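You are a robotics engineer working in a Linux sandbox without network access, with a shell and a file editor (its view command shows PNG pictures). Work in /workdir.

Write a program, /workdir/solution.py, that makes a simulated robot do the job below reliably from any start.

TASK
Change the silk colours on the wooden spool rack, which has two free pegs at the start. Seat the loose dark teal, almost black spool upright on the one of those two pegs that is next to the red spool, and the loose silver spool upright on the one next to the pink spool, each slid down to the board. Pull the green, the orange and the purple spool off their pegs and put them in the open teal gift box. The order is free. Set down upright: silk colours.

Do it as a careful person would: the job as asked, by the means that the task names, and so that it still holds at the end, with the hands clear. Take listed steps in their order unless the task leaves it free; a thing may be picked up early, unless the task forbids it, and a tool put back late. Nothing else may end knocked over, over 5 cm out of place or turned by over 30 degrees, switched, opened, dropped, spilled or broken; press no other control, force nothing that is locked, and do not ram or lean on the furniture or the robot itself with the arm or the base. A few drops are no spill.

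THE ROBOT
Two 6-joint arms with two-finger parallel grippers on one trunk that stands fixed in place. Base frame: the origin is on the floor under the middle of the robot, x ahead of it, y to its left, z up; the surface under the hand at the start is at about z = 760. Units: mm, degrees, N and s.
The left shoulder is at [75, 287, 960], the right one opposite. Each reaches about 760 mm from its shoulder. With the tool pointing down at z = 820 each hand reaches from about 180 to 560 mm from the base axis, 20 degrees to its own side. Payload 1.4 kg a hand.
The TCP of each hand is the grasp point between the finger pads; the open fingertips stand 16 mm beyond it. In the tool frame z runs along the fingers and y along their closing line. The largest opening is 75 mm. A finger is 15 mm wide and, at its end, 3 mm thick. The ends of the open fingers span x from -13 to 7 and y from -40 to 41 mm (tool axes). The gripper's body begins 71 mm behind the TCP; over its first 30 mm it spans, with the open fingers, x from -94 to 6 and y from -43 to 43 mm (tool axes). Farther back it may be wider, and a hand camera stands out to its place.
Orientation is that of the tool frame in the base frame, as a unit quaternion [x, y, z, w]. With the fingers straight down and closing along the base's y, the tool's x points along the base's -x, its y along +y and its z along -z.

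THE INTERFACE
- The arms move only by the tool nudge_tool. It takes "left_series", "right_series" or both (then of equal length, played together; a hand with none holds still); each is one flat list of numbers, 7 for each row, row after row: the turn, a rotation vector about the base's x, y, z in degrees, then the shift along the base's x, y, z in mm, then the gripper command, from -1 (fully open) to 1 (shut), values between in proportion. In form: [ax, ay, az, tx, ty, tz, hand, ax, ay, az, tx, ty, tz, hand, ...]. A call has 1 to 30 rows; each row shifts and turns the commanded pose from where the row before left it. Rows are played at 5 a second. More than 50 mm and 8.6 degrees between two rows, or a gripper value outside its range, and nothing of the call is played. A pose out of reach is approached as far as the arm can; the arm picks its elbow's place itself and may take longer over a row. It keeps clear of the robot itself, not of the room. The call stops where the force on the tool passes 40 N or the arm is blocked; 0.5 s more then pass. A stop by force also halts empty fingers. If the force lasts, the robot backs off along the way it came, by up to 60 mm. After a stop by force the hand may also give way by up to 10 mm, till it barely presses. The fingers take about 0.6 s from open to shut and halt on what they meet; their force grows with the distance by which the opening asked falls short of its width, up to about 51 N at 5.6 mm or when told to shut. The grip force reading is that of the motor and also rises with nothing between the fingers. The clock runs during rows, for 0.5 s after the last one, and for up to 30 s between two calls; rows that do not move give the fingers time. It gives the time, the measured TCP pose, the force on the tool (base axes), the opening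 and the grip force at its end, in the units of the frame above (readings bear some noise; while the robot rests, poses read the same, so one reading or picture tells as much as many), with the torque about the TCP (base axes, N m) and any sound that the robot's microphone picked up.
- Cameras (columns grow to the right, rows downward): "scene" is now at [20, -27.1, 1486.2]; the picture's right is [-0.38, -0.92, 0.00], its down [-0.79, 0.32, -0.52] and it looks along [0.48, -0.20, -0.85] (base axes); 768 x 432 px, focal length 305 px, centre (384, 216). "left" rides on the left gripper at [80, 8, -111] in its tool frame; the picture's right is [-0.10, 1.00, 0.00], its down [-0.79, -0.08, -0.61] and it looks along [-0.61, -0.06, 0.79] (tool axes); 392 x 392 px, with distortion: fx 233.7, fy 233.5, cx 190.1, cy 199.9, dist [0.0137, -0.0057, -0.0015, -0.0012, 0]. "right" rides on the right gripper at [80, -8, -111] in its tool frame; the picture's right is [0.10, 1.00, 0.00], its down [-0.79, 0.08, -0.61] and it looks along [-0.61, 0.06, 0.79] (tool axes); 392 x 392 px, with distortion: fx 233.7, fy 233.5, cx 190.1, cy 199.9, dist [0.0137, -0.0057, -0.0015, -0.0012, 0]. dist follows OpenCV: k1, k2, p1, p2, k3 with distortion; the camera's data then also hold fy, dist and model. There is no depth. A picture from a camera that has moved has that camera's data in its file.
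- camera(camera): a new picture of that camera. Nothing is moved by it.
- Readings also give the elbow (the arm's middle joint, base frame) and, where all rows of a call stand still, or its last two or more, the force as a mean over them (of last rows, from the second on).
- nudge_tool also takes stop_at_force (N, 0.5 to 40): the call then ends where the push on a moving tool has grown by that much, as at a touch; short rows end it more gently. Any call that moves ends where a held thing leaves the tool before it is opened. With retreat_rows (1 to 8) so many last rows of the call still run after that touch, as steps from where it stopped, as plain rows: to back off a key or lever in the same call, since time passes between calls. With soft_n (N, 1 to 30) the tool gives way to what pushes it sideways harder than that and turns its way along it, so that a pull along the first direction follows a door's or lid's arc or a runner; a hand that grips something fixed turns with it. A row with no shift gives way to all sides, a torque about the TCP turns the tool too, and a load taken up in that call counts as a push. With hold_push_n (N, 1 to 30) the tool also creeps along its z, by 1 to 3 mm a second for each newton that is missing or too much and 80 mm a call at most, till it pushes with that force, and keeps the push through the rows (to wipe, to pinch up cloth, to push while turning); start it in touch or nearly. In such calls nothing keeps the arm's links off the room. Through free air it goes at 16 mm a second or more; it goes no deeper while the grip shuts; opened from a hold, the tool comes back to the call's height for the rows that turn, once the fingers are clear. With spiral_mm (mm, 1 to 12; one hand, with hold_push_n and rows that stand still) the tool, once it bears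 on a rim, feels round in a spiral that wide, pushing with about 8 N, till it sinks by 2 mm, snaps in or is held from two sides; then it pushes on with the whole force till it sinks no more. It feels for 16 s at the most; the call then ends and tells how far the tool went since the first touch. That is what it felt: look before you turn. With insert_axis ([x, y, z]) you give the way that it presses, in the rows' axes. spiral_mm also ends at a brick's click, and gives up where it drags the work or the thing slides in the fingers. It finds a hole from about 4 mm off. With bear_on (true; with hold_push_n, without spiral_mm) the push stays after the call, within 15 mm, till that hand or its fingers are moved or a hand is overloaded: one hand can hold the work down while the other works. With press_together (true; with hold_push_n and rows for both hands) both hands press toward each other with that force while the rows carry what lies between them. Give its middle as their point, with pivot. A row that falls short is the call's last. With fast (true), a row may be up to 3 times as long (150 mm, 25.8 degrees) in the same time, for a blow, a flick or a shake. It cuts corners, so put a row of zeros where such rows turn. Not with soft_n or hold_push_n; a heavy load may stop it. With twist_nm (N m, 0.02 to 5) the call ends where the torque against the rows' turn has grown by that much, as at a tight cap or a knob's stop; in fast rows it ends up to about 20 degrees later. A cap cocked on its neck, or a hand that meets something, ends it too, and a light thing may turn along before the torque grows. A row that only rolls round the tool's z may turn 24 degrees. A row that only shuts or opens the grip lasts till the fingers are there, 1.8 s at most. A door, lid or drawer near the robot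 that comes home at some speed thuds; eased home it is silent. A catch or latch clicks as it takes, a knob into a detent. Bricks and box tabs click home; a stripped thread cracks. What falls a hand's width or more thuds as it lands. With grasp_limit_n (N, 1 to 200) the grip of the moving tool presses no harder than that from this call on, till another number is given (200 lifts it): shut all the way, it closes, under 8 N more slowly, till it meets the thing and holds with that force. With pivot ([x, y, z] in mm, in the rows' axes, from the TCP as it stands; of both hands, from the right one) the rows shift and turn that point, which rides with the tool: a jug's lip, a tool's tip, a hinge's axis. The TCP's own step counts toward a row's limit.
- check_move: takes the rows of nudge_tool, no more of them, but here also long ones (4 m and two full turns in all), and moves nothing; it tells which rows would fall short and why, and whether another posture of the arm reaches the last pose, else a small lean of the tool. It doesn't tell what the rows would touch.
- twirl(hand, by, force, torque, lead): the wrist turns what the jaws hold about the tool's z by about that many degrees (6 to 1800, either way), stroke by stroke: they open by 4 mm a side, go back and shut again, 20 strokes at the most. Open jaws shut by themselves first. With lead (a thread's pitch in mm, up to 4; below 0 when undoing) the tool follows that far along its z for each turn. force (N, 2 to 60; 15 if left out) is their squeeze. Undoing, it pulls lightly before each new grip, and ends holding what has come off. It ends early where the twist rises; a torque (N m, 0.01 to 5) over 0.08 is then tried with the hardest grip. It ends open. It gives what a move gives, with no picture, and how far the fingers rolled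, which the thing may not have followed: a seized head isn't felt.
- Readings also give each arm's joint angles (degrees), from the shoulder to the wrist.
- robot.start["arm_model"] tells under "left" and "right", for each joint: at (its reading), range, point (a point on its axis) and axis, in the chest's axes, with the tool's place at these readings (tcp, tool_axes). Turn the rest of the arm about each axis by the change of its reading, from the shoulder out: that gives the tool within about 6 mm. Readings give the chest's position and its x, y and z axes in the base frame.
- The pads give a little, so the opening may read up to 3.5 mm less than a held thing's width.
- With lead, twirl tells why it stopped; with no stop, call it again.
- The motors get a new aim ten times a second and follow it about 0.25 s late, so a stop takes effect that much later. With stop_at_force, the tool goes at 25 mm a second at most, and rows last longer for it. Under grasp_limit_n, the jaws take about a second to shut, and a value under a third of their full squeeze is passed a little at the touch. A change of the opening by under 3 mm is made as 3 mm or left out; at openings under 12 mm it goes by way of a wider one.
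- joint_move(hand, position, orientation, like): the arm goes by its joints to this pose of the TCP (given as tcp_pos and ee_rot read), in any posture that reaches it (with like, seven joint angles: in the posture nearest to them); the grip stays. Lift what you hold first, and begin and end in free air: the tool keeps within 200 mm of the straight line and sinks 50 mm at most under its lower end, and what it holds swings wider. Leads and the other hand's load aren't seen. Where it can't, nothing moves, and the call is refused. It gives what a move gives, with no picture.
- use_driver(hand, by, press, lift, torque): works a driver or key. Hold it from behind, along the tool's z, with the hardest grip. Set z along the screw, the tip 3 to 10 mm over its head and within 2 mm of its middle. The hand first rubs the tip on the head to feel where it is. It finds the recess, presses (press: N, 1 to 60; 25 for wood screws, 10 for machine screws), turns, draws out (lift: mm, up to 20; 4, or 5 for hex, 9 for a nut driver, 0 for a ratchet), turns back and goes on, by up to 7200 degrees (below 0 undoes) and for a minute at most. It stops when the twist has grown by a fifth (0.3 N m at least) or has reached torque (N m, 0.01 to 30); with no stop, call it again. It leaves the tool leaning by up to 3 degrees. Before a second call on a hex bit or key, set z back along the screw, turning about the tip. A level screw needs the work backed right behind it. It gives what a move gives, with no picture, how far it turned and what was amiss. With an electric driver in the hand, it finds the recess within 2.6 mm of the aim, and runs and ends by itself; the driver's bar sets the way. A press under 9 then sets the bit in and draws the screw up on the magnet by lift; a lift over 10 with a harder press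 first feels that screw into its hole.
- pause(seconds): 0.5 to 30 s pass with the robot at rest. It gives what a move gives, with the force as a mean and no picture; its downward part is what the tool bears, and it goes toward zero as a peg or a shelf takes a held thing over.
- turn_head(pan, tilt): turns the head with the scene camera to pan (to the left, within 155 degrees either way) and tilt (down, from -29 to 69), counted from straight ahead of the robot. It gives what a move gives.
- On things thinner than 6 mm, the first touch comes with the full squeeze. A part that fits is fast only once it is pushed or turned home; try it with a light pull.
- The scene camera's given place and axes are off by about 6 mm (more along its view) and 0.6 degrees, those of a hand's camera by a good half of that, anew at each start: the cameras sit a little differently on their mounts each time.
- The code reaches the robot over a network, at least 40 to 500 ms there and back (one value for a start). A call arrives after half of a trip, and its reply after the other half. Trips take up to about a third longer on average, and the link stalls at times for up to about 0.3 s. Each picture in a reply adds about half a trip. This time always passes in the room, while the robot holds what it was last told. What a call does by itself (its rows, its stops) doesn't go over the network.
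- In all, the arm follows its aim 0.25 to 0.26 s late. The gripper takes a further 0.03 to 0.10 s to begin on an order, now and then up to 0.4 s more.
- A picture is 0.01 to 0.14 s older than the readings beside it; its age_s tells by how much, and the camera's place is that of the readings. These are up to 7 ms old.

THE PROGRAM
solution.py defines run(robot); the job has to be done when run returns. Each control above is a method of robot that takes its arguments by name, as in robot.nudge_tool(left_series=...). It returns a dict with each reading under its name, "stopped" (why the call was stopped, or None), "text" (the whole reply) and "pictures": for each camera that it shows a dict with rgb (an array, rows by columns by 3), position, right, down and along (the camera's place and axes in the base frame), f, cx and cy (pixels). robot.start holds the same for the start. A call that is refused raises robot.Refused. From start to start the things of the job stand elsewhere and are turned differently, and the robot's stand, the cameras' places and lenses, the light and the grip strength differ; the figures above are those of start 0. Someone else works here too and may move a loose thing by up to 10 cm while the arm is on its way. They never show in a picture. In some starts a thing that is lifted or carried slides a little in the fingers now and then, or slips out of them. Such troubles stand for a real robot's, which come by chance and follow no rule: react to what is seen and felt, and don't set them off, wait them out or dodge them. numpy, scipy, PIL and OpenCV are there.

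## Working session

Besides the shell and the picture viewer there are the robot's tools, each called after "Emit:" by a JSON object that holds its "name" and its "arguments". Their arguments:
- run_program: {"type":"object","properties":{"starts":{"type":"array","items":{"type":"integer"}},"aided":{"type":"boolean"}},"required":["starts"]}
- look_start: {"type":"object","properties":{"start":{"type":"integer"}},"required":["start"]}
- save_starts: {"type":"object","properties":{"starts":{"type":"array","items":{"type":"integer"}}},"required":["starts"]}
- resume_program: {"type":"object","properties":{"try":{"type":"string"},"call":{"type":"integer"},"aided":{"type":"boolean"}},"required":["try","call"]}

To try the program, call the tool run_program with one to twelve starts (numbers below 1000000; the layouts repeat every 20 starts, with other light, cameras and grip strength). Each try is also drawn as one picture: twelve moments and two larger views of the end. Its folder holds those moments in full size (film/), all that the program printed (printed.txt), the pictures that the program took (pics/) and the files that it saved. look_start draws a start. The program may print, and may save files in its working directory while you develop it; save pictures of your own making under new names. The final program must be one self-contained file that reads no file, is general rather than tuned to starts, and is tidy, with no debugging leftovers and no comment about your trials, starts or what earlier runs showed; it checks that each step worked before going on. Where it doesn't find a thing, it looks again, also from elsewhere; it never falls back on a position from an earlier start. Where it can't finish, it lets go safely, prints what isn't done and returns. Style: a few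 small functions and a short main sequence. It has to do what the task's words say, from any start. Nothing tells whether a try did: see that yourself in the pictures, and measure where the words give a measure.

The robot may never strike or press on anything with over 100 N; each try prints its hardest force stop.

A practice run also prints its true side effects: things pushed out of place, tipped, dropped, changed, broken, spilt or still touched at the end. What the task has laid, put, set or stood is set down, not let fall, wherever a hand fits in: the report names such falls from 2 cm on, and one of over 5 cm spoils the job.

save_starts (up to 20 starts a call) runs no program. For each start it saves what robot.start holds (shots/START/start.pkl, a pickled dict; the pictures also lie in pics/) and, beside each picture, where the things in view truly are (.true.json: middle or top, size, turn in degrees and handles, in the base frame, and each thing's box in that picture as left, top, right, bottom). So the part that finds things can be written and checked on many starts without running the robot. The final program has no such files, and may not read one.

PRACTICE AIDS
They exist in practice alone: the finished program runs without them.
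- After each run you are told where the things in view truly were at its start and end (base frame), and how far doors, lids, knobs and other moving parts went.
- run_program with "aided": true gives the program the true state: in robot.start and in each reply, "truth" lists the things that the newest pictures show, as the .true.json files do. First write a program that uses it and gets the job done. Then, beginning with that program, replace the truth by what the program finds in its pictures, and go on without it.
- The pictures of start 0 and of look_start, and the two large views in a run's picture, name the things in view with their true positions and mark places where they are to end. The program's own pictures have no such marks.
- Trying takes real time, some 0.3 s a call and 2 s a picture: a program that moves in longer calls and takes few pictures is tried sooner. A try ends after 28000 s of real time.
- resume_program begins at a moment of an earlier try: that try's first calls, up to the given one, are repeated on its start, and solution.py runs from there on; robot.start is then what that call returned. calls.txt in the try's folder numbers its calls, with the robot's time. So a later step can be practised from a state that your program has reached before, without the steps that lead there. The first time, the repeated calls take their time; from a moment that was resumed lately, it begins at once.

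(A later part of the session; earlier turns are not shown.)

```bash
cd /workdir && ls && wc -l src/* && cat build.sh && cat src/a_base.py src/b_things.py
```

```text
__pycache__
build.sh
core_arm.py
dev.py
final.py
kin.py
lk.py
mont.py
pics
poses.pkl
reach.py
runs
shots
solution.py
src
start0
t1.py
t10.py
t11.py
t12.py
t13.py
t14.py
t2.py
t3.py
t4.py
t5.py
t6.py
t7.py
t8.py
t9.py
tab.py
v
vis0.py
   53 src/a_base.py
  140 src/b_things.py
  122 src/c_vision.py
  149 src/d_arm.py
   92 src/e_survey.py
   92 src/f_plan.py
  277 src/g_task.py
   76 src/z_debug.py
 1001 total
#!/bin/bash
cd /workdir; cat src/[a-g]_*.py > final.py
if [ "$1" = final ]; then cp final.py solution.py; else cat final.py src/z_debug.py > solution.py; fi
python3 -m py_compile solution.py && wc -l final.py
"""Change the silk colours on the spool rack.

The head camera finds the rack, the spools and the box. Each hand camera then matches their outlines
to correct both their places and the arm's own joint readings. Lengths are mm, angles radians.
"""
import cv2
import numpy as np
from scipy.linalg import block_diag
from scipy.ndimage import gaussian_filter1d
from scipy.optimize import linear_sum_assignment
from scipy.spatial.transform import Rotation

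UP = np.array([0.0, 0.0, 1.0])
TABLE = 760.0
TRAVEL = 915.0  # height of the tool at which a held spool clears everything
BOARD = np.array([300.0, 125.0, 14.0])
SITES = np.array([[x, y, BOARD[2]] for y in (-31, 31) for x in range(-120, 121, 48)])
PEG_RADIUS, PEG_HEIGHT = 3.0, 48.0
SPOOL_HEIGHT, CORE_RADIUS, COLLAR, SHOULDER = 57.0, 9.7, 5.0, 4.0
BOX, WALL, FLOOR = np.array([98.0, 98.0, 73.0]), 2.0, 3.0


class Trouble(Exception):
    """A step did not work as it should."""


def unit(v):
    return v / np.linalg.norm(v, axis=-1, keepdims=True)


def turn(vector):
    return Rotation.from_rotvec(np.reshape(vector, (-1, 3))).as_matrix().reshape(np.shape(vector) + (3,))


def turn_between(a, b):
    return Rotation.from_matrix(b @ np.swapaxes(a, -1, -2)).as_rotvec()


def apply(rot, vector):
    return np.einsum("...ij,...j->...i", rot, vector)


def leaning(heading, tilt):
    """Orientation of a tool that points down, but tilted towards the heading."""
    return turn(np.multiply.outer(heading, UP)) @ turn([0, np.pi - tilt, 0])


def grid(*axes):
    return np.stack(np.meshgrid(*axes, indexing="ij"), -1).reshape(-1, len(axes))


def ring(radius, height, angles):
    return np.column_stack(np.broadcast_arrays(radius * np.cos(angles), radius * np.sin(angles), height))


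# Shapes. An outline is rows of (point, tangent, shift of the point per mm of extra radius).

def line(a, b, count, growth=(0, 0, 0)):
    points = a + (np.arange(count)[:, None] + 0.5) / count * (b - a)
    return np.stack(np.broadcast_arrays(points, unit(b - a), growth), 1)


def arc(radius, height, angles, growth=0):
    return np.stack([ring(radius, height, angles), ring(1, 0, angles + np.pi / 2), ring(growth, 0, angles)], 1)


def flanks(radius, low, high, eye, count, growth=0):
    half = np.arccos(min(1, radius / np.hypot(*eye[:2])))
    ways = ring(1, 0, np.arctan2(eye[1], eye[0]) + np.array([-half, half]))
    return np.vstack([line(radius * w + low * UP, radius * w + high * UP, count, growth * w) for w in ways])


def distance(excess):
    """Signed distance to a body, from how far a point lies beyond it along each of its axes."""
    return np.linalg.norm(np.maximum(excess, 0), axis=-1) + np.minimum(excess.max(-1), 0)


class Thing:
    """A rigid shape. cov is the uncertainty of its shift, its turn and its radius."""
    radius = 0.0
    drift = np.zeros(7)

    def __init__(self, pos, rot=np.eye(3), doubt=np.zeros(7)):
        self.pos, self.rot, self.cov = np.array(pos, float), rot, np.diag(np.square(doubt))

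    def local(self, points):
        return (points - self.pos) @ self.rot

    def world(self, points):
        return points @ self.rot.T + self.pos

    def correct(self, step):
        self.pos, self.rot, self.radius = self.pos + step[:3], turn(step[3:6]) @ self.rot, self.radius + step[6]


class Peg(Thing):
    radius, height = PEG_RADIUS, PEG_HEIGHT

    def outline(self, eye):
        return flanks(self.radius, 10, self.height - 2, eye, 6)

    def gap(self, points):
        p = self.local(points)
        return distance(np.stack([np.hypot(p[..., 0], p[..., 1]) - self.radius, p[..., 2] - self.height], -1))

    def hides(self, eye, points):
        eye, way = self.local(eye), (points - eye) @ self.rot + 1e-9
        flat = (way[:, :2] ** 2).sum(1)
        nearest = -way[:, :2] @ eye[:2] / flat
        chord = nearest ** 2 - (eye[:2] @ eye[:2] - (self.radius + 1.5) ** 2) / flat
        half = np.sqrt(np.maximum(chord, 0))
        ends = np.sort((np.array([0, self.height + 1]) - eye[2]) / way[:, 2:], axis=1)
        return np.maximum(nearest - half, ends[:, 0]).clip(0) < np.minimum(nearest + half, ends[:, 1]).clip(None, 1)


class Spool(Peg):
    radius, height = 13.0, SPOOL_HEIGHT
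    drift = np.array([0.3, 0.3, 0, 0, 0, 0, 0.05])

    def outline(self, eye):
        facing, spread = np.arctan2(eye[1], eye[0]), np.linspace(-1.1, 1.1, 7)
        slope = np.arctan2(np.hypot(*eye[:2]) * np.cos(spread) - self.radius, eye[2] - COLLAR - SHOULDER)
        foot = self.radius - SHOULDER * (1 - np.cos(slope)), COLLAR + SHOULDER * (1 - np.sin(slope))
        return np.vstack([flanks(self.radius, 12, self.height - 12, eye, 7, 1),
                          arc(CORE_RADIUS, self.height, facing + spread + np.pi * (eye[2] > self.height)),
                          arc(CORE_RADIUS, self.height - COLLAR, facing + spread),
                          arc(*foot, facing + spread, 1)])

    def cloud(self):
        angles = np.arange(12) * np.pi / 6
        return self.world(np.vstack([ring(self.radius, h, angles) for h in (2, self.height)]))


class Board(Thing):
    size, spacing = BOARD, 10
    blocks = [(BOARD * [0, 0, 0.5], BOARD / 2)]

    def outline(self, eye):
        x, y, height = self.size / [2, 2, 1]
        corners = np.array([[x, -y, 0], [x, y, 0], [-x, y, 0], [-x, -y, 0]])
        seen, ends = [eye[0] > x, eye[1] > y, eye[0] < -x, eye[1] < -y], []
        for k, (a, b) in enumerate(zip(corners, np.roll(corners, -1, 0))):
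            ends += [(a + height * UP, b + height * UP)] + [(a, b)] * int(seen[k])
            ends += [(a, a + height * UP)] * int(seen[k] != seen[k - 1])
        return np.vstack([line(a, b, int(np.linalg.norm(b - a) / self.spacing)) for a, b in ends])

    def cloud(self):
        return self.world(grid(*[np.linspace(-0.5, 0.5, 9)] * 2, [0, 1]) * self.size)

    def gap(self, points):
        points = self.local(points)
        return np.min([distance(np.abs(points - middle) - half) for middle, half in self.blocks], 0)

    def hides(self, eye, points):
        eye, way = self.local(eye), (points - eye) @ self.rot + 1e-9
        spans = np.array([np.sort([(mid - half - eye) / way, (mid + half - eye) / way], 0) for mid, half in self.blocks])
        return (spans[:, 0].max(-1).clip(0) < spans[:, 1].min(-1).clip(None, 1)).any(0)


class Box(Board):
    size, spacing = BOX, 7
    drift = np.array([0.6, 0.6, 0, 0, 0, 0.008, 0])
    blocks = [(np.r_[side * (BOX[:2] - WALL) / 2, BOX[2] / 2], np.r_[np.where(side, WALL, BOX[:2]), BOX[2]] / 2)
              for side in np.array([[1, 0], [0, 1], [-1, 0], [0, -1]])]

    def gap_inside(self, points):
        """Like gap, for points that may not pass beyond the walls."""
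        p = self.local(points)
        return distance(np.stack([BOX[0] / 2 - WALL - np.abs(p[..., :2]).max(-1), p[..., 2] - BOX[2]], -1))


class Fingers(Thing):
    """The gripper in its own frame. Each row of the section is z, back x and thickness of a finger."""
    section = np.array([[16, -3, 2.3], [8, -11, 3.9], [-13, -26.1, 7.3], [-45, -48, 21], [-71, -60, 25]])
    front = 6.2

    def __init__(self, opening):
        super().__init__(np.zeros(3))
        self.half = opening / 2

    def outline(self, eye):
        outer = np.array([[self.front, self.half + thickness, z] for z, _, thickness in self.section[:4]])
        inner = np.array([[-9.2, self.half, 10], [-18.1, self.half, 0], [-26.75, self.half, -14]])
        tip = np.array([[5.2, self.half, 16.3], [5.2, self.half + 2, 16.3]])
        return np.vstack([line(a * mirror, b * mirror, int(np.linalg.norm(b - a) / 3) + 2)
                          for mirror in ([1, 1, 1], [1, -1, 1]) for edge in (outer, inner, tip)
                          for a, b in zip(edge, edge[1:])])

    def clouds(self):
        z, across, outer = grid(np.r_[16:-30:-4, -35:-72:-9], np.linspace(0, 1, 4), [0, 1]).T
        back, thickness = (np.interp(-z, -self.section[:, 0], self.section[:, k]) for k in (1, 2))
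        finger = np.c_[self.front + across * (back - self.front), self.half + outer * thickness, z]
        return finger, finger * [1, -1, 1]
```

```bash
cd /workdir && cat src/c_vision.py src/d_arm.py
```

```text
# Matching outlines to pictures.

def sample(image, pixels):
    flat = pixels.astype(np.float32).reshape(-1, pixels.shape[-2], 2)
    values = cv2.remap(image, flat[..., 0], flat[..., 1], cv2.INTER_LINEAR, borderMode=cv2.BORDER_REPLICATE)
    return values.reshape(pixels.shape[:-1] + image.shape[2:])


def camera_pose(picture):
    axes = np.array([picture["right"], picture["down"], picture["along"]]).T
    return np.array(picture["position"], float), Rotation.from_matrix(axes).as_matrix()


class View:
    """An undistorted picture and the uncertain pose of its camera."""

    def __init__(self, picture):
        self.f, self.centre = picture["f"], np.array([picture["cx"], picture["cy"]])
        rgb = np.ascontiguousarray(picture["rgb"])
        if "dist" in picture:
            lens, ideal = (np.array([[self.f, 0, self.centre[0]], [0, fy, self.centre[1]], [0, 0, 1]])
                           for fy in (picture["fy"], self.f))
            rgb = cv2.undistort(rgb, lens, np.array(picture["dist"], float), None, ideal)
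        self.rgb, self.covered = rgb.astype(np.float32), np.zeros(rgb.shape[:2], np.uint8)

    def place(self, pos, rot, cov, jac=np.eye(6)):
        """cov belongs to the errors that shift and turn the camera by jac."""
        self.pos, self.rot, self.cov, self.jac, self.error = pos, rot, cov, jac, np.zeros(len(cov))
        return self

    def correct(self, step):
        twist = self.jac @ step
        self.pos, self.rot, self.error = self.pos + twist[:3], turn(twist[3:]) @ self.rot, self.error + step

    def project(self, points):
        seen = (points - self.pos) @ self.rot
        return self.f * seen[..., :2] / np.maximum(seen[..., 2:], 1) + self.centre

    def cover(self, points, margin=4):
        hull = cv2.convexHull(self.project(points).round().astype(np.int32))
        cv2.fillPoly(self.covered, [hull], 1)
        cv2.polylines(self.covered, [hull], True, 1, 2 * margin)

    def outlines(self, things):
        """The visible outline rows, their owners, their pixels and their normals in the picture."""
        parts = [t.outline(t.local(self.pos)) @ t.rot.T + np.outer([1, 0, 0], t.pos) for t in things]
        rows, owner = np.vstack(parts), np.repeat(np.arange(len(parts)), [len(p) for p in parts])
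        pixels = self.project(rows[:, 0])
        seen = ((pixels > 5) & (pixels < np.array(self.covered.shape[::-1]) - 6)).all(1)
        seen &= (rows[:, 0] - self.pos) @ self.rot[:, 2] > 30
        seen[seen] = self.covered[tuple(pixels[seen, ::-1].astype(int).T)] == 0
        for k, thing in enumerate(things):
            others = seen & (owner != k)
            if others.any():
                seen[others] = ~thing.hides(self.pos, rows[others, 0])
        if seen.sum() < 6:
            raise Trouble("nothing known is in view")
        rows, owner, pixels = rows[seen], owner[seen], pixels[seen]
        return rows, owner, pixels, unit(self.project(rows[:, 0] + 0.1 * rows[:, 1]) - pixels)[:, ::-1] * [1, -1]

    def contrast(self, pixels, normals, reach):
        """Edge strength along the normals, with changes of colour counting more than changes of light."""
        steps = np.arange(-reach - 3, reach + 3.1, 0.5)
        lines, along = pixels[:, None] + steps[:, None] * normals[:, None], normals[:, None, ::-1] * [1.5, -1.5]
        colour = sum(sample(self.rgb, lines + k * along) for k in (-1, 0, 1)) / 3 + 20
        change = gaussian_filter1d(colour, 1.4, axis=1, order=1) / gaussian_filter1d(colour, 10, axis=1)
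        return steps[6:-6], 2 * np.linalg.norm(change - 0.6 * change.mean(2, keepdims=True), axis=2)[:, 6:-6]

    def nearest_edges(self, pixels, normals, window):
        steps, strength = self.contrast(pixels, normals, np.ceil(2 * window))
        before, here, after = strength[:, :-2], strength[:, 1:-1], strength[:, 2:]
        scores = here * (here > before) * (here >= after) * np.exp(-0.5 * (steps[1:-1] / window) ** 2)
        best = np.arange(len(scores)), scores.argmax(1)
        fraction = (0.25 * (before - after) / (before + after - 2 * here - 1e-9))[best].clip(-0.25, 0.25)
        return steps[1:-1][best[1]] + fraction, scores[best]

    def slopes(self, things, rows, owner, normals):
        """How far each outline point moves along its normal per error of the camera and of the things."""
        points = rows[:, 0]
        seen = (points - self.pos) @ self.rot
        pull = np.c_[normals, -(normals * seen[:, :2]).sum(1) / seen[:, 2]] * self.f / seen[:, 2:] @ self.rot.T
        own = np.c_[pull, np.cross(points - np.array([t.pos for t in things])[owner], pull), (pull * rows[:, 2]).sum(1)]
        return np.hstack([-np.c_[pull, np.cross(points - self.pos, pull)] @ self.jac]
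                         + [own * (owner == k)[:, None] for k in range(len(things))])

    def match(self, things, search=False):
        """Correct the camera and the things; gives the share of each one's visible outline that fits."""
        parts = [self] + things
        bounds = np.cumsum([0] + [len(p.cov) for p in parts])
        root = block_diag(*[np.linalg.cholesky(p.cov + 1e-12 * np.eye(len(p.cov))) for p in parts])
        total = np.zeros(len(root))
        for window in [0] * search + [6, 4, 3, 2, 2, 1.5, 1.5]:
            rows, owner, pixels, normals = self.outlines(things)
            slopes = self.slopes(things, rows, owner, normals) @ root
            if window:
                offset, strength = self.nearest_edges(pixels, normals, window)
                weight = np.minimum(strength / 0.08, 1) ** 2 / (1 + (2 * offset / window) ** 2) / (0.4 * window) ** 2
                cov = np.linalg.inv(slopes.T @ (slopes * weight[:, None]) + np.eye(len(root)))
                step = cov @ (slopes.T @ (weight * offset) - total)
            else:
                step = self.search(pixels, normals, slopes)
            total += step
            for part, a, b in zip(parts, bounds, bounds[1:]):
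                part.correct(root[a:b] @ step)
        for part, a, b in zip(parts, bounds, bounds[1:]):
            part.cov = root[a:b] @ cov @ root[a:b].T
        fits = (np.abs(offset) < 1) * np.minimum(strength / 0.08, 1)
        return {thing: fits[owner == k].mean() for k, thing in enumerate(things) if (owner == k).sum() >= 6}

    def search(self, pixels, normals, slopes):
        """Random search for the errors that put the outlines on the strongest edges."""
        steps, strength = self.contrast(pixels, normals, 45)
        strength = gaussian_filter1d(np.minimum(strength, 0.1), 3, axis=1)
        ways = np.linalg.svd(slopes, full_matrices=False)[2][:6]
        best, random = np.zeros(len(ways)), np.random.default_rng(0)
        for spread in (1.2, 0.6, 0.3, 0.15):
            trials = np.vstack([best, best + spread * random.standard_normal((4000, len(ways)))])
            cells = ((trials @ ways @ slopes.T - steps[0]) * 2).round().astype(int).clip(0, len(steps) - 1)
            best = trials[strength[np.arange(len(pixels)), cells].mean(1).argmax()]
        return best @ ways


# The arms.

class Arm:
    """One arm. error holds the estimated shift of its base and the offsets of its joint readings."""
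    used = [0, 1, 3, 4, 5, 6]
    doubt = np.r_[6, 6, 5, np.radians([1.2, 1, 1, 2.5, 2.5, 2.5])]
    drift = np.r_[0.4, 0.4, 0.4, np.radians([0.15, 0.1, 0.1, 0.3, 0.3, 0.4])]

    def __init__(self, robot, side):
        self.robot, self.side, start = robot, side, robot.start
        model, chest = start["arm_model"][side], np.array(start["chest axes"])
        self.home, self.limits = np.radians(model["at"])[self.used], np.radians(model["range"])[self.used]
        self.points = np.array(model["point"])[self.used] @ chest + start["chest position"]
        self.axes = unit(np.array(model["axis"])[self.used] @ chest)
        self.tcp = np.array(model["tcp"]) @ chest + start["chest position"]
        self.tool = Rotation.from_matrix((np.array(model["tool_axes"]) @ chest).T).as_matrix()
        self.forget()
        self.read(start)
        self.command, self.grip, self.held, self.held_name = self.joints, -1.0, None, None
        (tcp, tool), (pos, rot) = self.pose(), camera_pose(start["pictures"][side])
        self.mount = (pos - tcp) @ tool, tool.T @ rot, np.diag(np.r_[3, 3, 3, np.radians([0.3] * 3)] ** 2)

    def forget(self):
        self.error, self.cov, self.oriented = np.zeros(9), np.diag(self.doubt ** 2), False

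    def forward(self, joints):
        """Position, orientation and Jacobian of the tool."""
        rot, shift, axes, points = np.eye(3), np.zeros(3), [], []
        for k, (axis, point) in enumerate(zip(self.axes, self.points)):
            step = turn((joints - self.home)[..., k, None] * axis)
            shift, rot = shift + apply(rot, point - step @ point), rot @ step
            axes.append(rot @ axis)
            points.append(rot @ point + shift)
        pos = rot @ self.tcp + shift
        jac = np.stack([np.concatenate([np.cross(a, pos - p), a], -1) for a, p in zip(axes, points)], -1)
        return pos, rot @ self.tool, jac

    def inverse(self, pos, rot, bend=24):
        """Joint readings for rows of poses, and whether each is reached with the elbow bent by so many degrees."""
        low, high = self.limits.T + np.radians([[3], [-3]])
        low[2], weight, joints = np.radians(bend), np.array([1, 1, 1, 200, 200, 200]), np.tile(self.joints, (len(pos), 1))
        for _ in range(16):
            p, r, jac = self.forward(joints + self.error[3:])
            miss, jac = weight * np.c_[pos - self.error[:3] - p, turn_between(r, rot)], weight[:, None] * jac
            if np.abs(miss).max() < 0.03:
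                break
            step = np.linalg.solve(jac.mT @ jac + 30 * np.eye(6), jac.mT @ miss[..., None])[..., 0]
            joints = np.clip(joints + step / np.maximum(1, np.abs(step).max(1, keepdims=True) / 0.5), low, high)
        return joints, np.linalg.norm(miss, axis=1) < 2

    def read(self, reply):
        joints = np.radians(reply[self.side + "_joint angles"])[self.used]
        pos, _, jac = self.forward(joints)
        self.joints = joints + np.linalg.pinv(jac[:3]) @ (reply[self.side + "_tcp_pos"] - pos)
        self.opening = reply[self.side + "_opening"]

    def pose(self):
        pos, rot, _ = self.forward(self.joints + self.error[3:])
        return pos + self.error[:3], rot

    def bearing(self, pos):
        return np.arctan2(pos[1] - self.points[0, 1], pos[0] - self.points[0, 0])

    def play(self, commands, **options):
        pos, rot, _ = self.forward(np.vstack([self.command, commands]))
        rows = np.c_[np.degrees(turn_between(rot[:-1], rot[1:])), np.diff(pos, axis=0), np.full(len(commands), self.grip)]
        for k in range(0, len(rows), 30):
            reply = self.robot.nudge_tool(**{self.side + "_series": rows[k:k + 30].ravel().tolist()}, **options)
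            self.read(reply)
            if reply["stopped"]:
                self.command = self.joints
                raise Trouble(f"the {self.side} arm stopped: {reply['stopped']}")
        self.command = commands[-1]

    def move(self, pos, rot, speed=20):
        """One straight move of about speed mm a row; the command keeps its lead over the soft joints."""
        here, facing = self.pose()
        twist = turn_between(facing, rot)
        count = int(1.3 * max(np.linalg.norm(pos - here), 280 * np.linalg.norm(twist)) / speed + 1.5)
        share = np.r_[1:count + 1, count][:, None] / count
        share -= 0.1 * np.sin(2 * np.pi * share)
        joints, reached = self.inverse(here + share * (pos - here), turn(share * twist) @ facing)
        if not reached[-1]:
            raise Trouble(f"a place is out of the {self.side} arm's reach")
        self.play(joints + np.clip(self.command - self.joints, -0.045, 0.045))

    def settle(self, pos, rot, within=1.0, tries=4):
        """Move until the tool has arrived, sideways by within mm and in height by twice that."""
        for _ in range(tries):
            miss = pos - self.pose()[0]
            if np.hypot(*miss[:2]) < within and abs(miss[2]) < 2 * within:
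                break
            self.move(pos, rot)
        return pos - self.pose()[0]

    def glide(self, pos, rot, stage):
        """Go up or down to the pose in stages, each of which undoes the sideways stray of the last."""
        height = self.pose()[0][2]
        for z in np.linspace(height, pos[2], int(abs(pos[2] - height) / stage) + 2)[1:]:
            self.move(np.r_[pos[:2], z], rot, speed=6)

    def rise(self):
        pos, rot = self.pose()
        for _ in range(3):
            if self.pose()[0][2] < TRAVEL - 8:
                self.move(np.r_[pos[:2], TRAVEL], rot, speed=12)

    def park(self):
        """Go out to the side, clear of the other arm and of the head camera's view."""
        side = np.sign(self.points[0, 1])
        pos = np.array([200, 430 * side, 1000])
        if np.linalg.norm(self.pose()[0] - pos) > 40:
            self.rise()
            self.move(pos, leaning(side * np.pi / 4, 0), speed=30)

    def set_opening(self, opening, **options):
        self.grip = float(np.clip(1 - opening / 37.5, -1, 1))
        self.play(np.tile(self.command, (3, 1)), **options)

    def cloud(self, opening):
        """Points on the fingers, the gripper's body and the hand camera, in the tool frame."""
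        body = grid([-90, -40, 6], np.linspace(-45, 45, 6), [-71, -100])
        ball = unit(grid([-1, 0, 1], [-1, 0, 1], [-1, -0.3, 0.3, 1]))
        return np.vstack([*Fingers(opening).clouds(), body, self.mount[0] - 12 * self.mount[1][:, 2] + 27 * ball])

    def look(self, things):
        """Take a picture and correct the camera's mount, the held spool, the arm and the things by it."""
        view = View(self.robot.camera(camera=self.side)["pictures"][self.side]).place(*self.mount)
        fingers, fits = Fingers(self.opening), {}
        if self.opening > 30 and not self.held:
            view.match([fingers], search=not self.oriented)
            self.mount = view.pos, view.rot, view.cov + np.diag([0.04] * 3 + [1e-7] * 3)
        for cloud in (*fingers.clouds(), grid([-80, 8], [-70, 70], [-71, -95])):
            view.cover(cloud)
        if self.held:
            self.held.cov += np.diag(np.r_[1.5, 0.3, 1.5, 0.01, 0.03, 0.01, 0] ** 2)
            fits = view.place(*self.mount[:2], np.zeros((6, 6))).match([self.held])
            view.cover(self.held.cloud())
        pos, rot, jac = self.forward(self.joints + self.error[3:])
        lever = rot @ self.mount[0]
        jac[:3] += np.cross(jac[3:].T, lever).T
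        view.place(pos + self.error[:3] + lever, rot @ self.mount[1], self.cov + np.diag(self.drift ** 2), np.c_[np.eye(6, 3), jac])
        for thing in things:
            thing.cov = thing.cov + np.diag(thing.drift ** 2)
        fits.update(view.match(things, search=not self.oriented))
        self.error, self.cov, self.oriented = self.error + view.error, view.cov, True
        return fits
```

```bash
cd /workdir && cat src/e_survey.py src/f_plan.py
```

```text
# Finding things with the head camera.

CELL = 3.0
AREA = np.arange(150, 850, CELL), np.arange(-650, 650, CELL)
LIT_WOOD = np.array([200, 184, 133])
COLOURS = {"red": (49, 4, 3), "pink": (60, 15, 28), "green": (6, 32, 4), "orange": (65, 23, 1), "purple": (28, 6, 31),
           "teal": (4, 56, 48), "silver": (36, 33, 28), "wood": (112, 93, 60)}  # in shade, where lit wood is LIT_WOOD


def unlike(rgb, other, brightness=0.5):
    """How much two colours differ; their brightness counts only in part."""
    ratio = np.log(np.add(rgb, 10.0) / np.add(other, 10.0))
    return np.linalg.norm(ratio - (1 - brightness) * ratio.mean(-1, keepdims=True), axis=-1)


def from_above(view, image, height):
    """The image as a map of the level plane at this height."""
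    return sample(image, view.project(grid(*AREA, [height])).reshape(len(AREA[0]), -1, 2))


def read_map(values, points):
    return sample(values, (points[..., 1::-1] - [AREA[1][0], AREA[0][0]]) / CELL)


def peaks(scores, count, apart):
    """The cells of the highest separate peaks of a map, with their places on the table."""
    cells = np.argwhere(scores == cv2.dilate(scores, np.ones((2 * int(apart / CELL) + 1,) * 2)))
    cells = cells[np.argsort(-scores[tuple(cells.T)])[:count]]
    return [((i, j), np.array([AREA[0][i], AREA[1][j], TABLE])) for i, j in cells]


def fit_of(view, thing, search=False):
    try:
        return view.match([thing], search).get(thing, 0)
    except Trouble:
        return 0


def find_block(view, kind, alike):
    """The board or box whose top best fills a rectangle of alike pixels and whose edges show."""
    likeness, maps = from_above(view, np.float32(alike), TABLE + kind.size[2]), []
    offsets, yaws = grid(*[np.arange(-65, 66) * CELL] * 2, [0]), np.radians(np.arange(0, 180, 4))
    for yaw in yaws:
        beyond = (np.abs(offsets @ turn(yaw * UP)) - kind.size / 2).max(1).reshape(131, 131)
        inside, around = beyond < 0, (beyond > 3) & (beyond < 24)
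        maps.append(cv2.filter2D(likeness, -1, inside / inside.sum() - around / around.sum()))
    scores, best = np.max(maps, 0), np.argmax(maps, 0)
    blocks = {kind(pos, turn(yaws[best[cell]] * UP), [6, 6, 0, 0, 0, 0.06, 0]): scores[cell]
              for cell, pos in peaks(scores, 4, 30)}
    scores = {block: score * fit_of(view, block, search=True) for block, score in blocks.items()}
    if max(scores.values()) < 0.35:
        raise Trouble(f"the {kind.__name__.lower()} is not to be seen")
    return max(scores, key=scores.get)


def align(block, old, ways):
    """Of the ways in which a symmetric block looks the same, take the one nearest to its old turn."""
    block.rot = max(block.rot @ turn(np.outer(np.arange(ways), 2 * np.pi / ways * UP)), key=lambda r: (r * old.rot).sum())


def thread_colour(view, spool):
    eye = spool.local(view.pos)
    angles = np.arctan2(eye[1], eye[0]) + np.linspace(-0.5, 0.5, 5)
    points = spool.world(np.vstack([ring(12, height, angles) for height in range(20, 42, 3)]))
    return np.median(sample(view.rgb, view.project(points)), 0)


def find_spool(view, name, near):
    """The spool of this colour that stands on the table within 350 mm of near, or None."""
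    alike = np.float32(np.exp(-(unlike(view.rgb, COLOURS[name]) / 0.35) ** 2) * (view.covered == 0))
    likeness = sum(from_above(view, alike, TABLE + height) for height in (10, 20, 30))
    likeness *= np.hypot(AREA[0][:, None] - near[0], AREA[1] - near[1]) < 350
    scores = {}
    for _, pos in peaks(cv2.GaussianBlur(likeness, (0, 0), 2) - cv2.GaussianBlur(likeness, (0, 0), 6), 8, 12):
        spool = Spool(pos, doubt=[5, 5, 0, 0, 0, 0, 0.7])
        scores[spool] = fit_of(view, spool, search=True) - 0.7 * unlike(thread_colour(view, spool), COLOURS[name])
    return max(scores, key=scores.get) if max(scores.values()) > 0.35 else None


def table_colour(view, board):
    return np.median(sample(view.rgb, view.project(board.world(ring(0.8, 0, np.arange(200) / 32) * BOARD))), 0)


def free_table(view, board, box):
    """A map of how far the bare table top reaches around each place; the box counts as bare."""
    top = cv2.GaussianBlur(from_above(view, view.rgb, TABLE), (0, 0), 1.5)
    view.covered[:] = 0
    view.cover(box.cloud(), 2)
    bare = (unlike(top, table_colour(view, board), 0) < 0.22) | (from_above(view, view.covered, TABLE) > 0)
    return CELL * cv2.distanceTransform(np.uint8(bare), cv2.DIST_L2, 5)


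# Choosing how to hold things. A grasp is the pose of the spool in the tool frame.

TILTS = np.radians(np.arange(5, 62, 4))
TURNS = np.radians(np.arange(-60, 61, 12))
GRASP_POINT, GRASP_DEPTH = np.array([0, 0, 6.0]), 10.0  # a point of the spool's axis, and how far below its top
TAKE_PLAY, RELEASE_PLAY, PINCH_OPENING = 16, 7, 26
AMPLE, UNREACHABLE = 10.0, -99.0


def grasp_at(tilt, radius):
    rot = leaning(0, tilt).T
    grasp = Spool(GRASP_POINT - (SPOOL_HEIGHT - GRASP_DEPTH) * rot[:, 2], rot)
    grasp.radius = radius
    return grasp


def tool_pose(grasp, foot, heading):
    """Where the tool has to be for the grasped spool to stand upright on foot."""
    rot = turn(np.multiply.outer(heading, UP)) @ grasp.rot.T
    return foot - rot @ grasp.pos, rot


def room(arm, pos, rot, cloud, things):
    """For rows of tool poses, how far the cloud stays from the things if the arm can come down to them."""
    result, bend = np.full(len(pos), UNREACHABLE), 29 if arm.held else 42
    able = arm.inverse(pos, rot, bend)[1]
    if able.any():
        able[able] = arm.inverse(np.c_[pos[able, :2], np.full(able.sum(), TRAVEL)], rot[able], bend)[1]
    points = pos[able, None] + cloud @ rot[able].mT
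    low, gaps = points[..., 2] < TABLE + BOX[2] + AMPLE, np.full(points.shape[:2], AMPLE)
    if low.any():
        middle = pos[able].mean(0)
        near = [t for t in things if t.gap(middle) < 200 + np.abs(pos[able] - middle).max()]
        gaps[low] = np.min([t.gap(points[low]) for t in near] + [gaps[low]], 0)
    result[able] = gaps.min(1, initial=AMPLE)
    return result


def rate_spots(arm, grasp, feet, play, things):
    """Headings, and the room that the hand has with each (rows) at each foot (columns)."""
    headings = arm.bearing(feet.mean(0)) + TURNS
    pos, rot = tool_pose(grasp, np.tile(feet, (len(TURNS), 1)), np.repeat(headings, len(feet)))
    cloud = np.vstack([arm.cloud(2 * grasp.radius + play), grasp.cloud()[12:]])
    rooms = room(arm, pos, rot, cloud, things).reshape(len(TURNS), -1)
    return headings, np.minimum(rooms, AMPLE - 2 * np.abs(TURNS)[:, None])


def best_spot(arm, grasp, feet, play, things):
    """The room, the foot and the heading of the best of these places."""
    headings, rooms = rate_spots(arm, grasp, feet, play, things)
    h, k = np.unravel_index(rooms.argmax(), rooms.shape)
    return rooms[h, k], feet[k], headings[h]


def best_spot_in(box, arm, grasp, things, more):
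    """Like best_spot inside the box, but leaving the most room for so many more spools (two at most)."""
    cells = grid(*[np.arange(-6, 7)] * 2)
    feet = box.world(np.c_[5 * cells, np.full(len(cells), FLOOR)])
    headings, rooms = rate_spots(arm, grasp, feet, RELEASE_PLAY, things)
    cloud = np.vstack([*Fingers(2 * grasp.radius + RELEASE_PLAY).clouds(), grasp.cloud()[12:]])
    clouds = [pos + cloud @ rot.T for pos, rot in zip(*tool_pose(grasp, np.zeros(3), headings))]
    clouds = [points[points[:, 2] < BOX[2] + AMPLE] for points in clouds]
    rooms = np.minimum(rooms, [box.gap_inside(feet[:, None] + points).min(1) for points in clouds])
    alone = outlook = rooms.max(0)
    if more and alone.max() > UNREACHABLE:
        apart = 5 * grid(*[np.arange(-12, 13)] * 2, [0]) @ box.rot.T
        index = (cells[None] - cells[:, None] + 12) @ [25, 1]
        beside = [Spool(np.zeros(3)).gap(apart[:, None] + points).min(1)[index] for points in clouds]
        second = np.float32(np.minimum(beside, rooms[:, None]))  # heading, earlier foot, later foot
        pairs = second.max(0)
        if more > 1:
            pairs = np.minimum(pairs, [np.minimum(second[:, [k]], second).max((0, 2)) for k in range(len(feet))])
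        outlook = np.minimum(alone, pairs.max(1))
    k = (outlook + 0.05 * alone).argmax()
    return outlook[k], feet[k], headings[rooms[:, k].argmax()]


def best_pinch(box, arm, shift, things):
    """The room and the tool pose, in the box's frame, to hold a wall with before and after the shift."""
    options = []
    for tilt in TILTS:
        way, side, along = grid(np.arange(4) * np.pi / 2, [-1, 1], np.arange(-25, 20, 6)).T
        rot = leaning(way, tilt)
        pos = apply(turn(np.outer(way, UP)), np.c_[along, side * (BOX[1] - WALL) / 2, 0 * way + BOX[2] - 7]) - rot @ GRASP_POINT
        here = room(arm, box.world(pos), box.rot @ rot, arm.cloud(PINCH_OPENING), things)
        others = [t for t in things if np.linalg.norm(t.pos - box.pos) > BOX[0] / 2]
        there = room(arm, box.world(pos) + shift, box.rot @ rot, arm.cloud(PINCH_OPENING), others)
        rooms = np.minimum(here, there) - 3 * tilt - 0.02 * np.abs(along)
        options.append((rooms.max(), pos[rooms.argmax()], rot[rooms.argmax()]))
    return max(options, key=lambda option: option[0])
```

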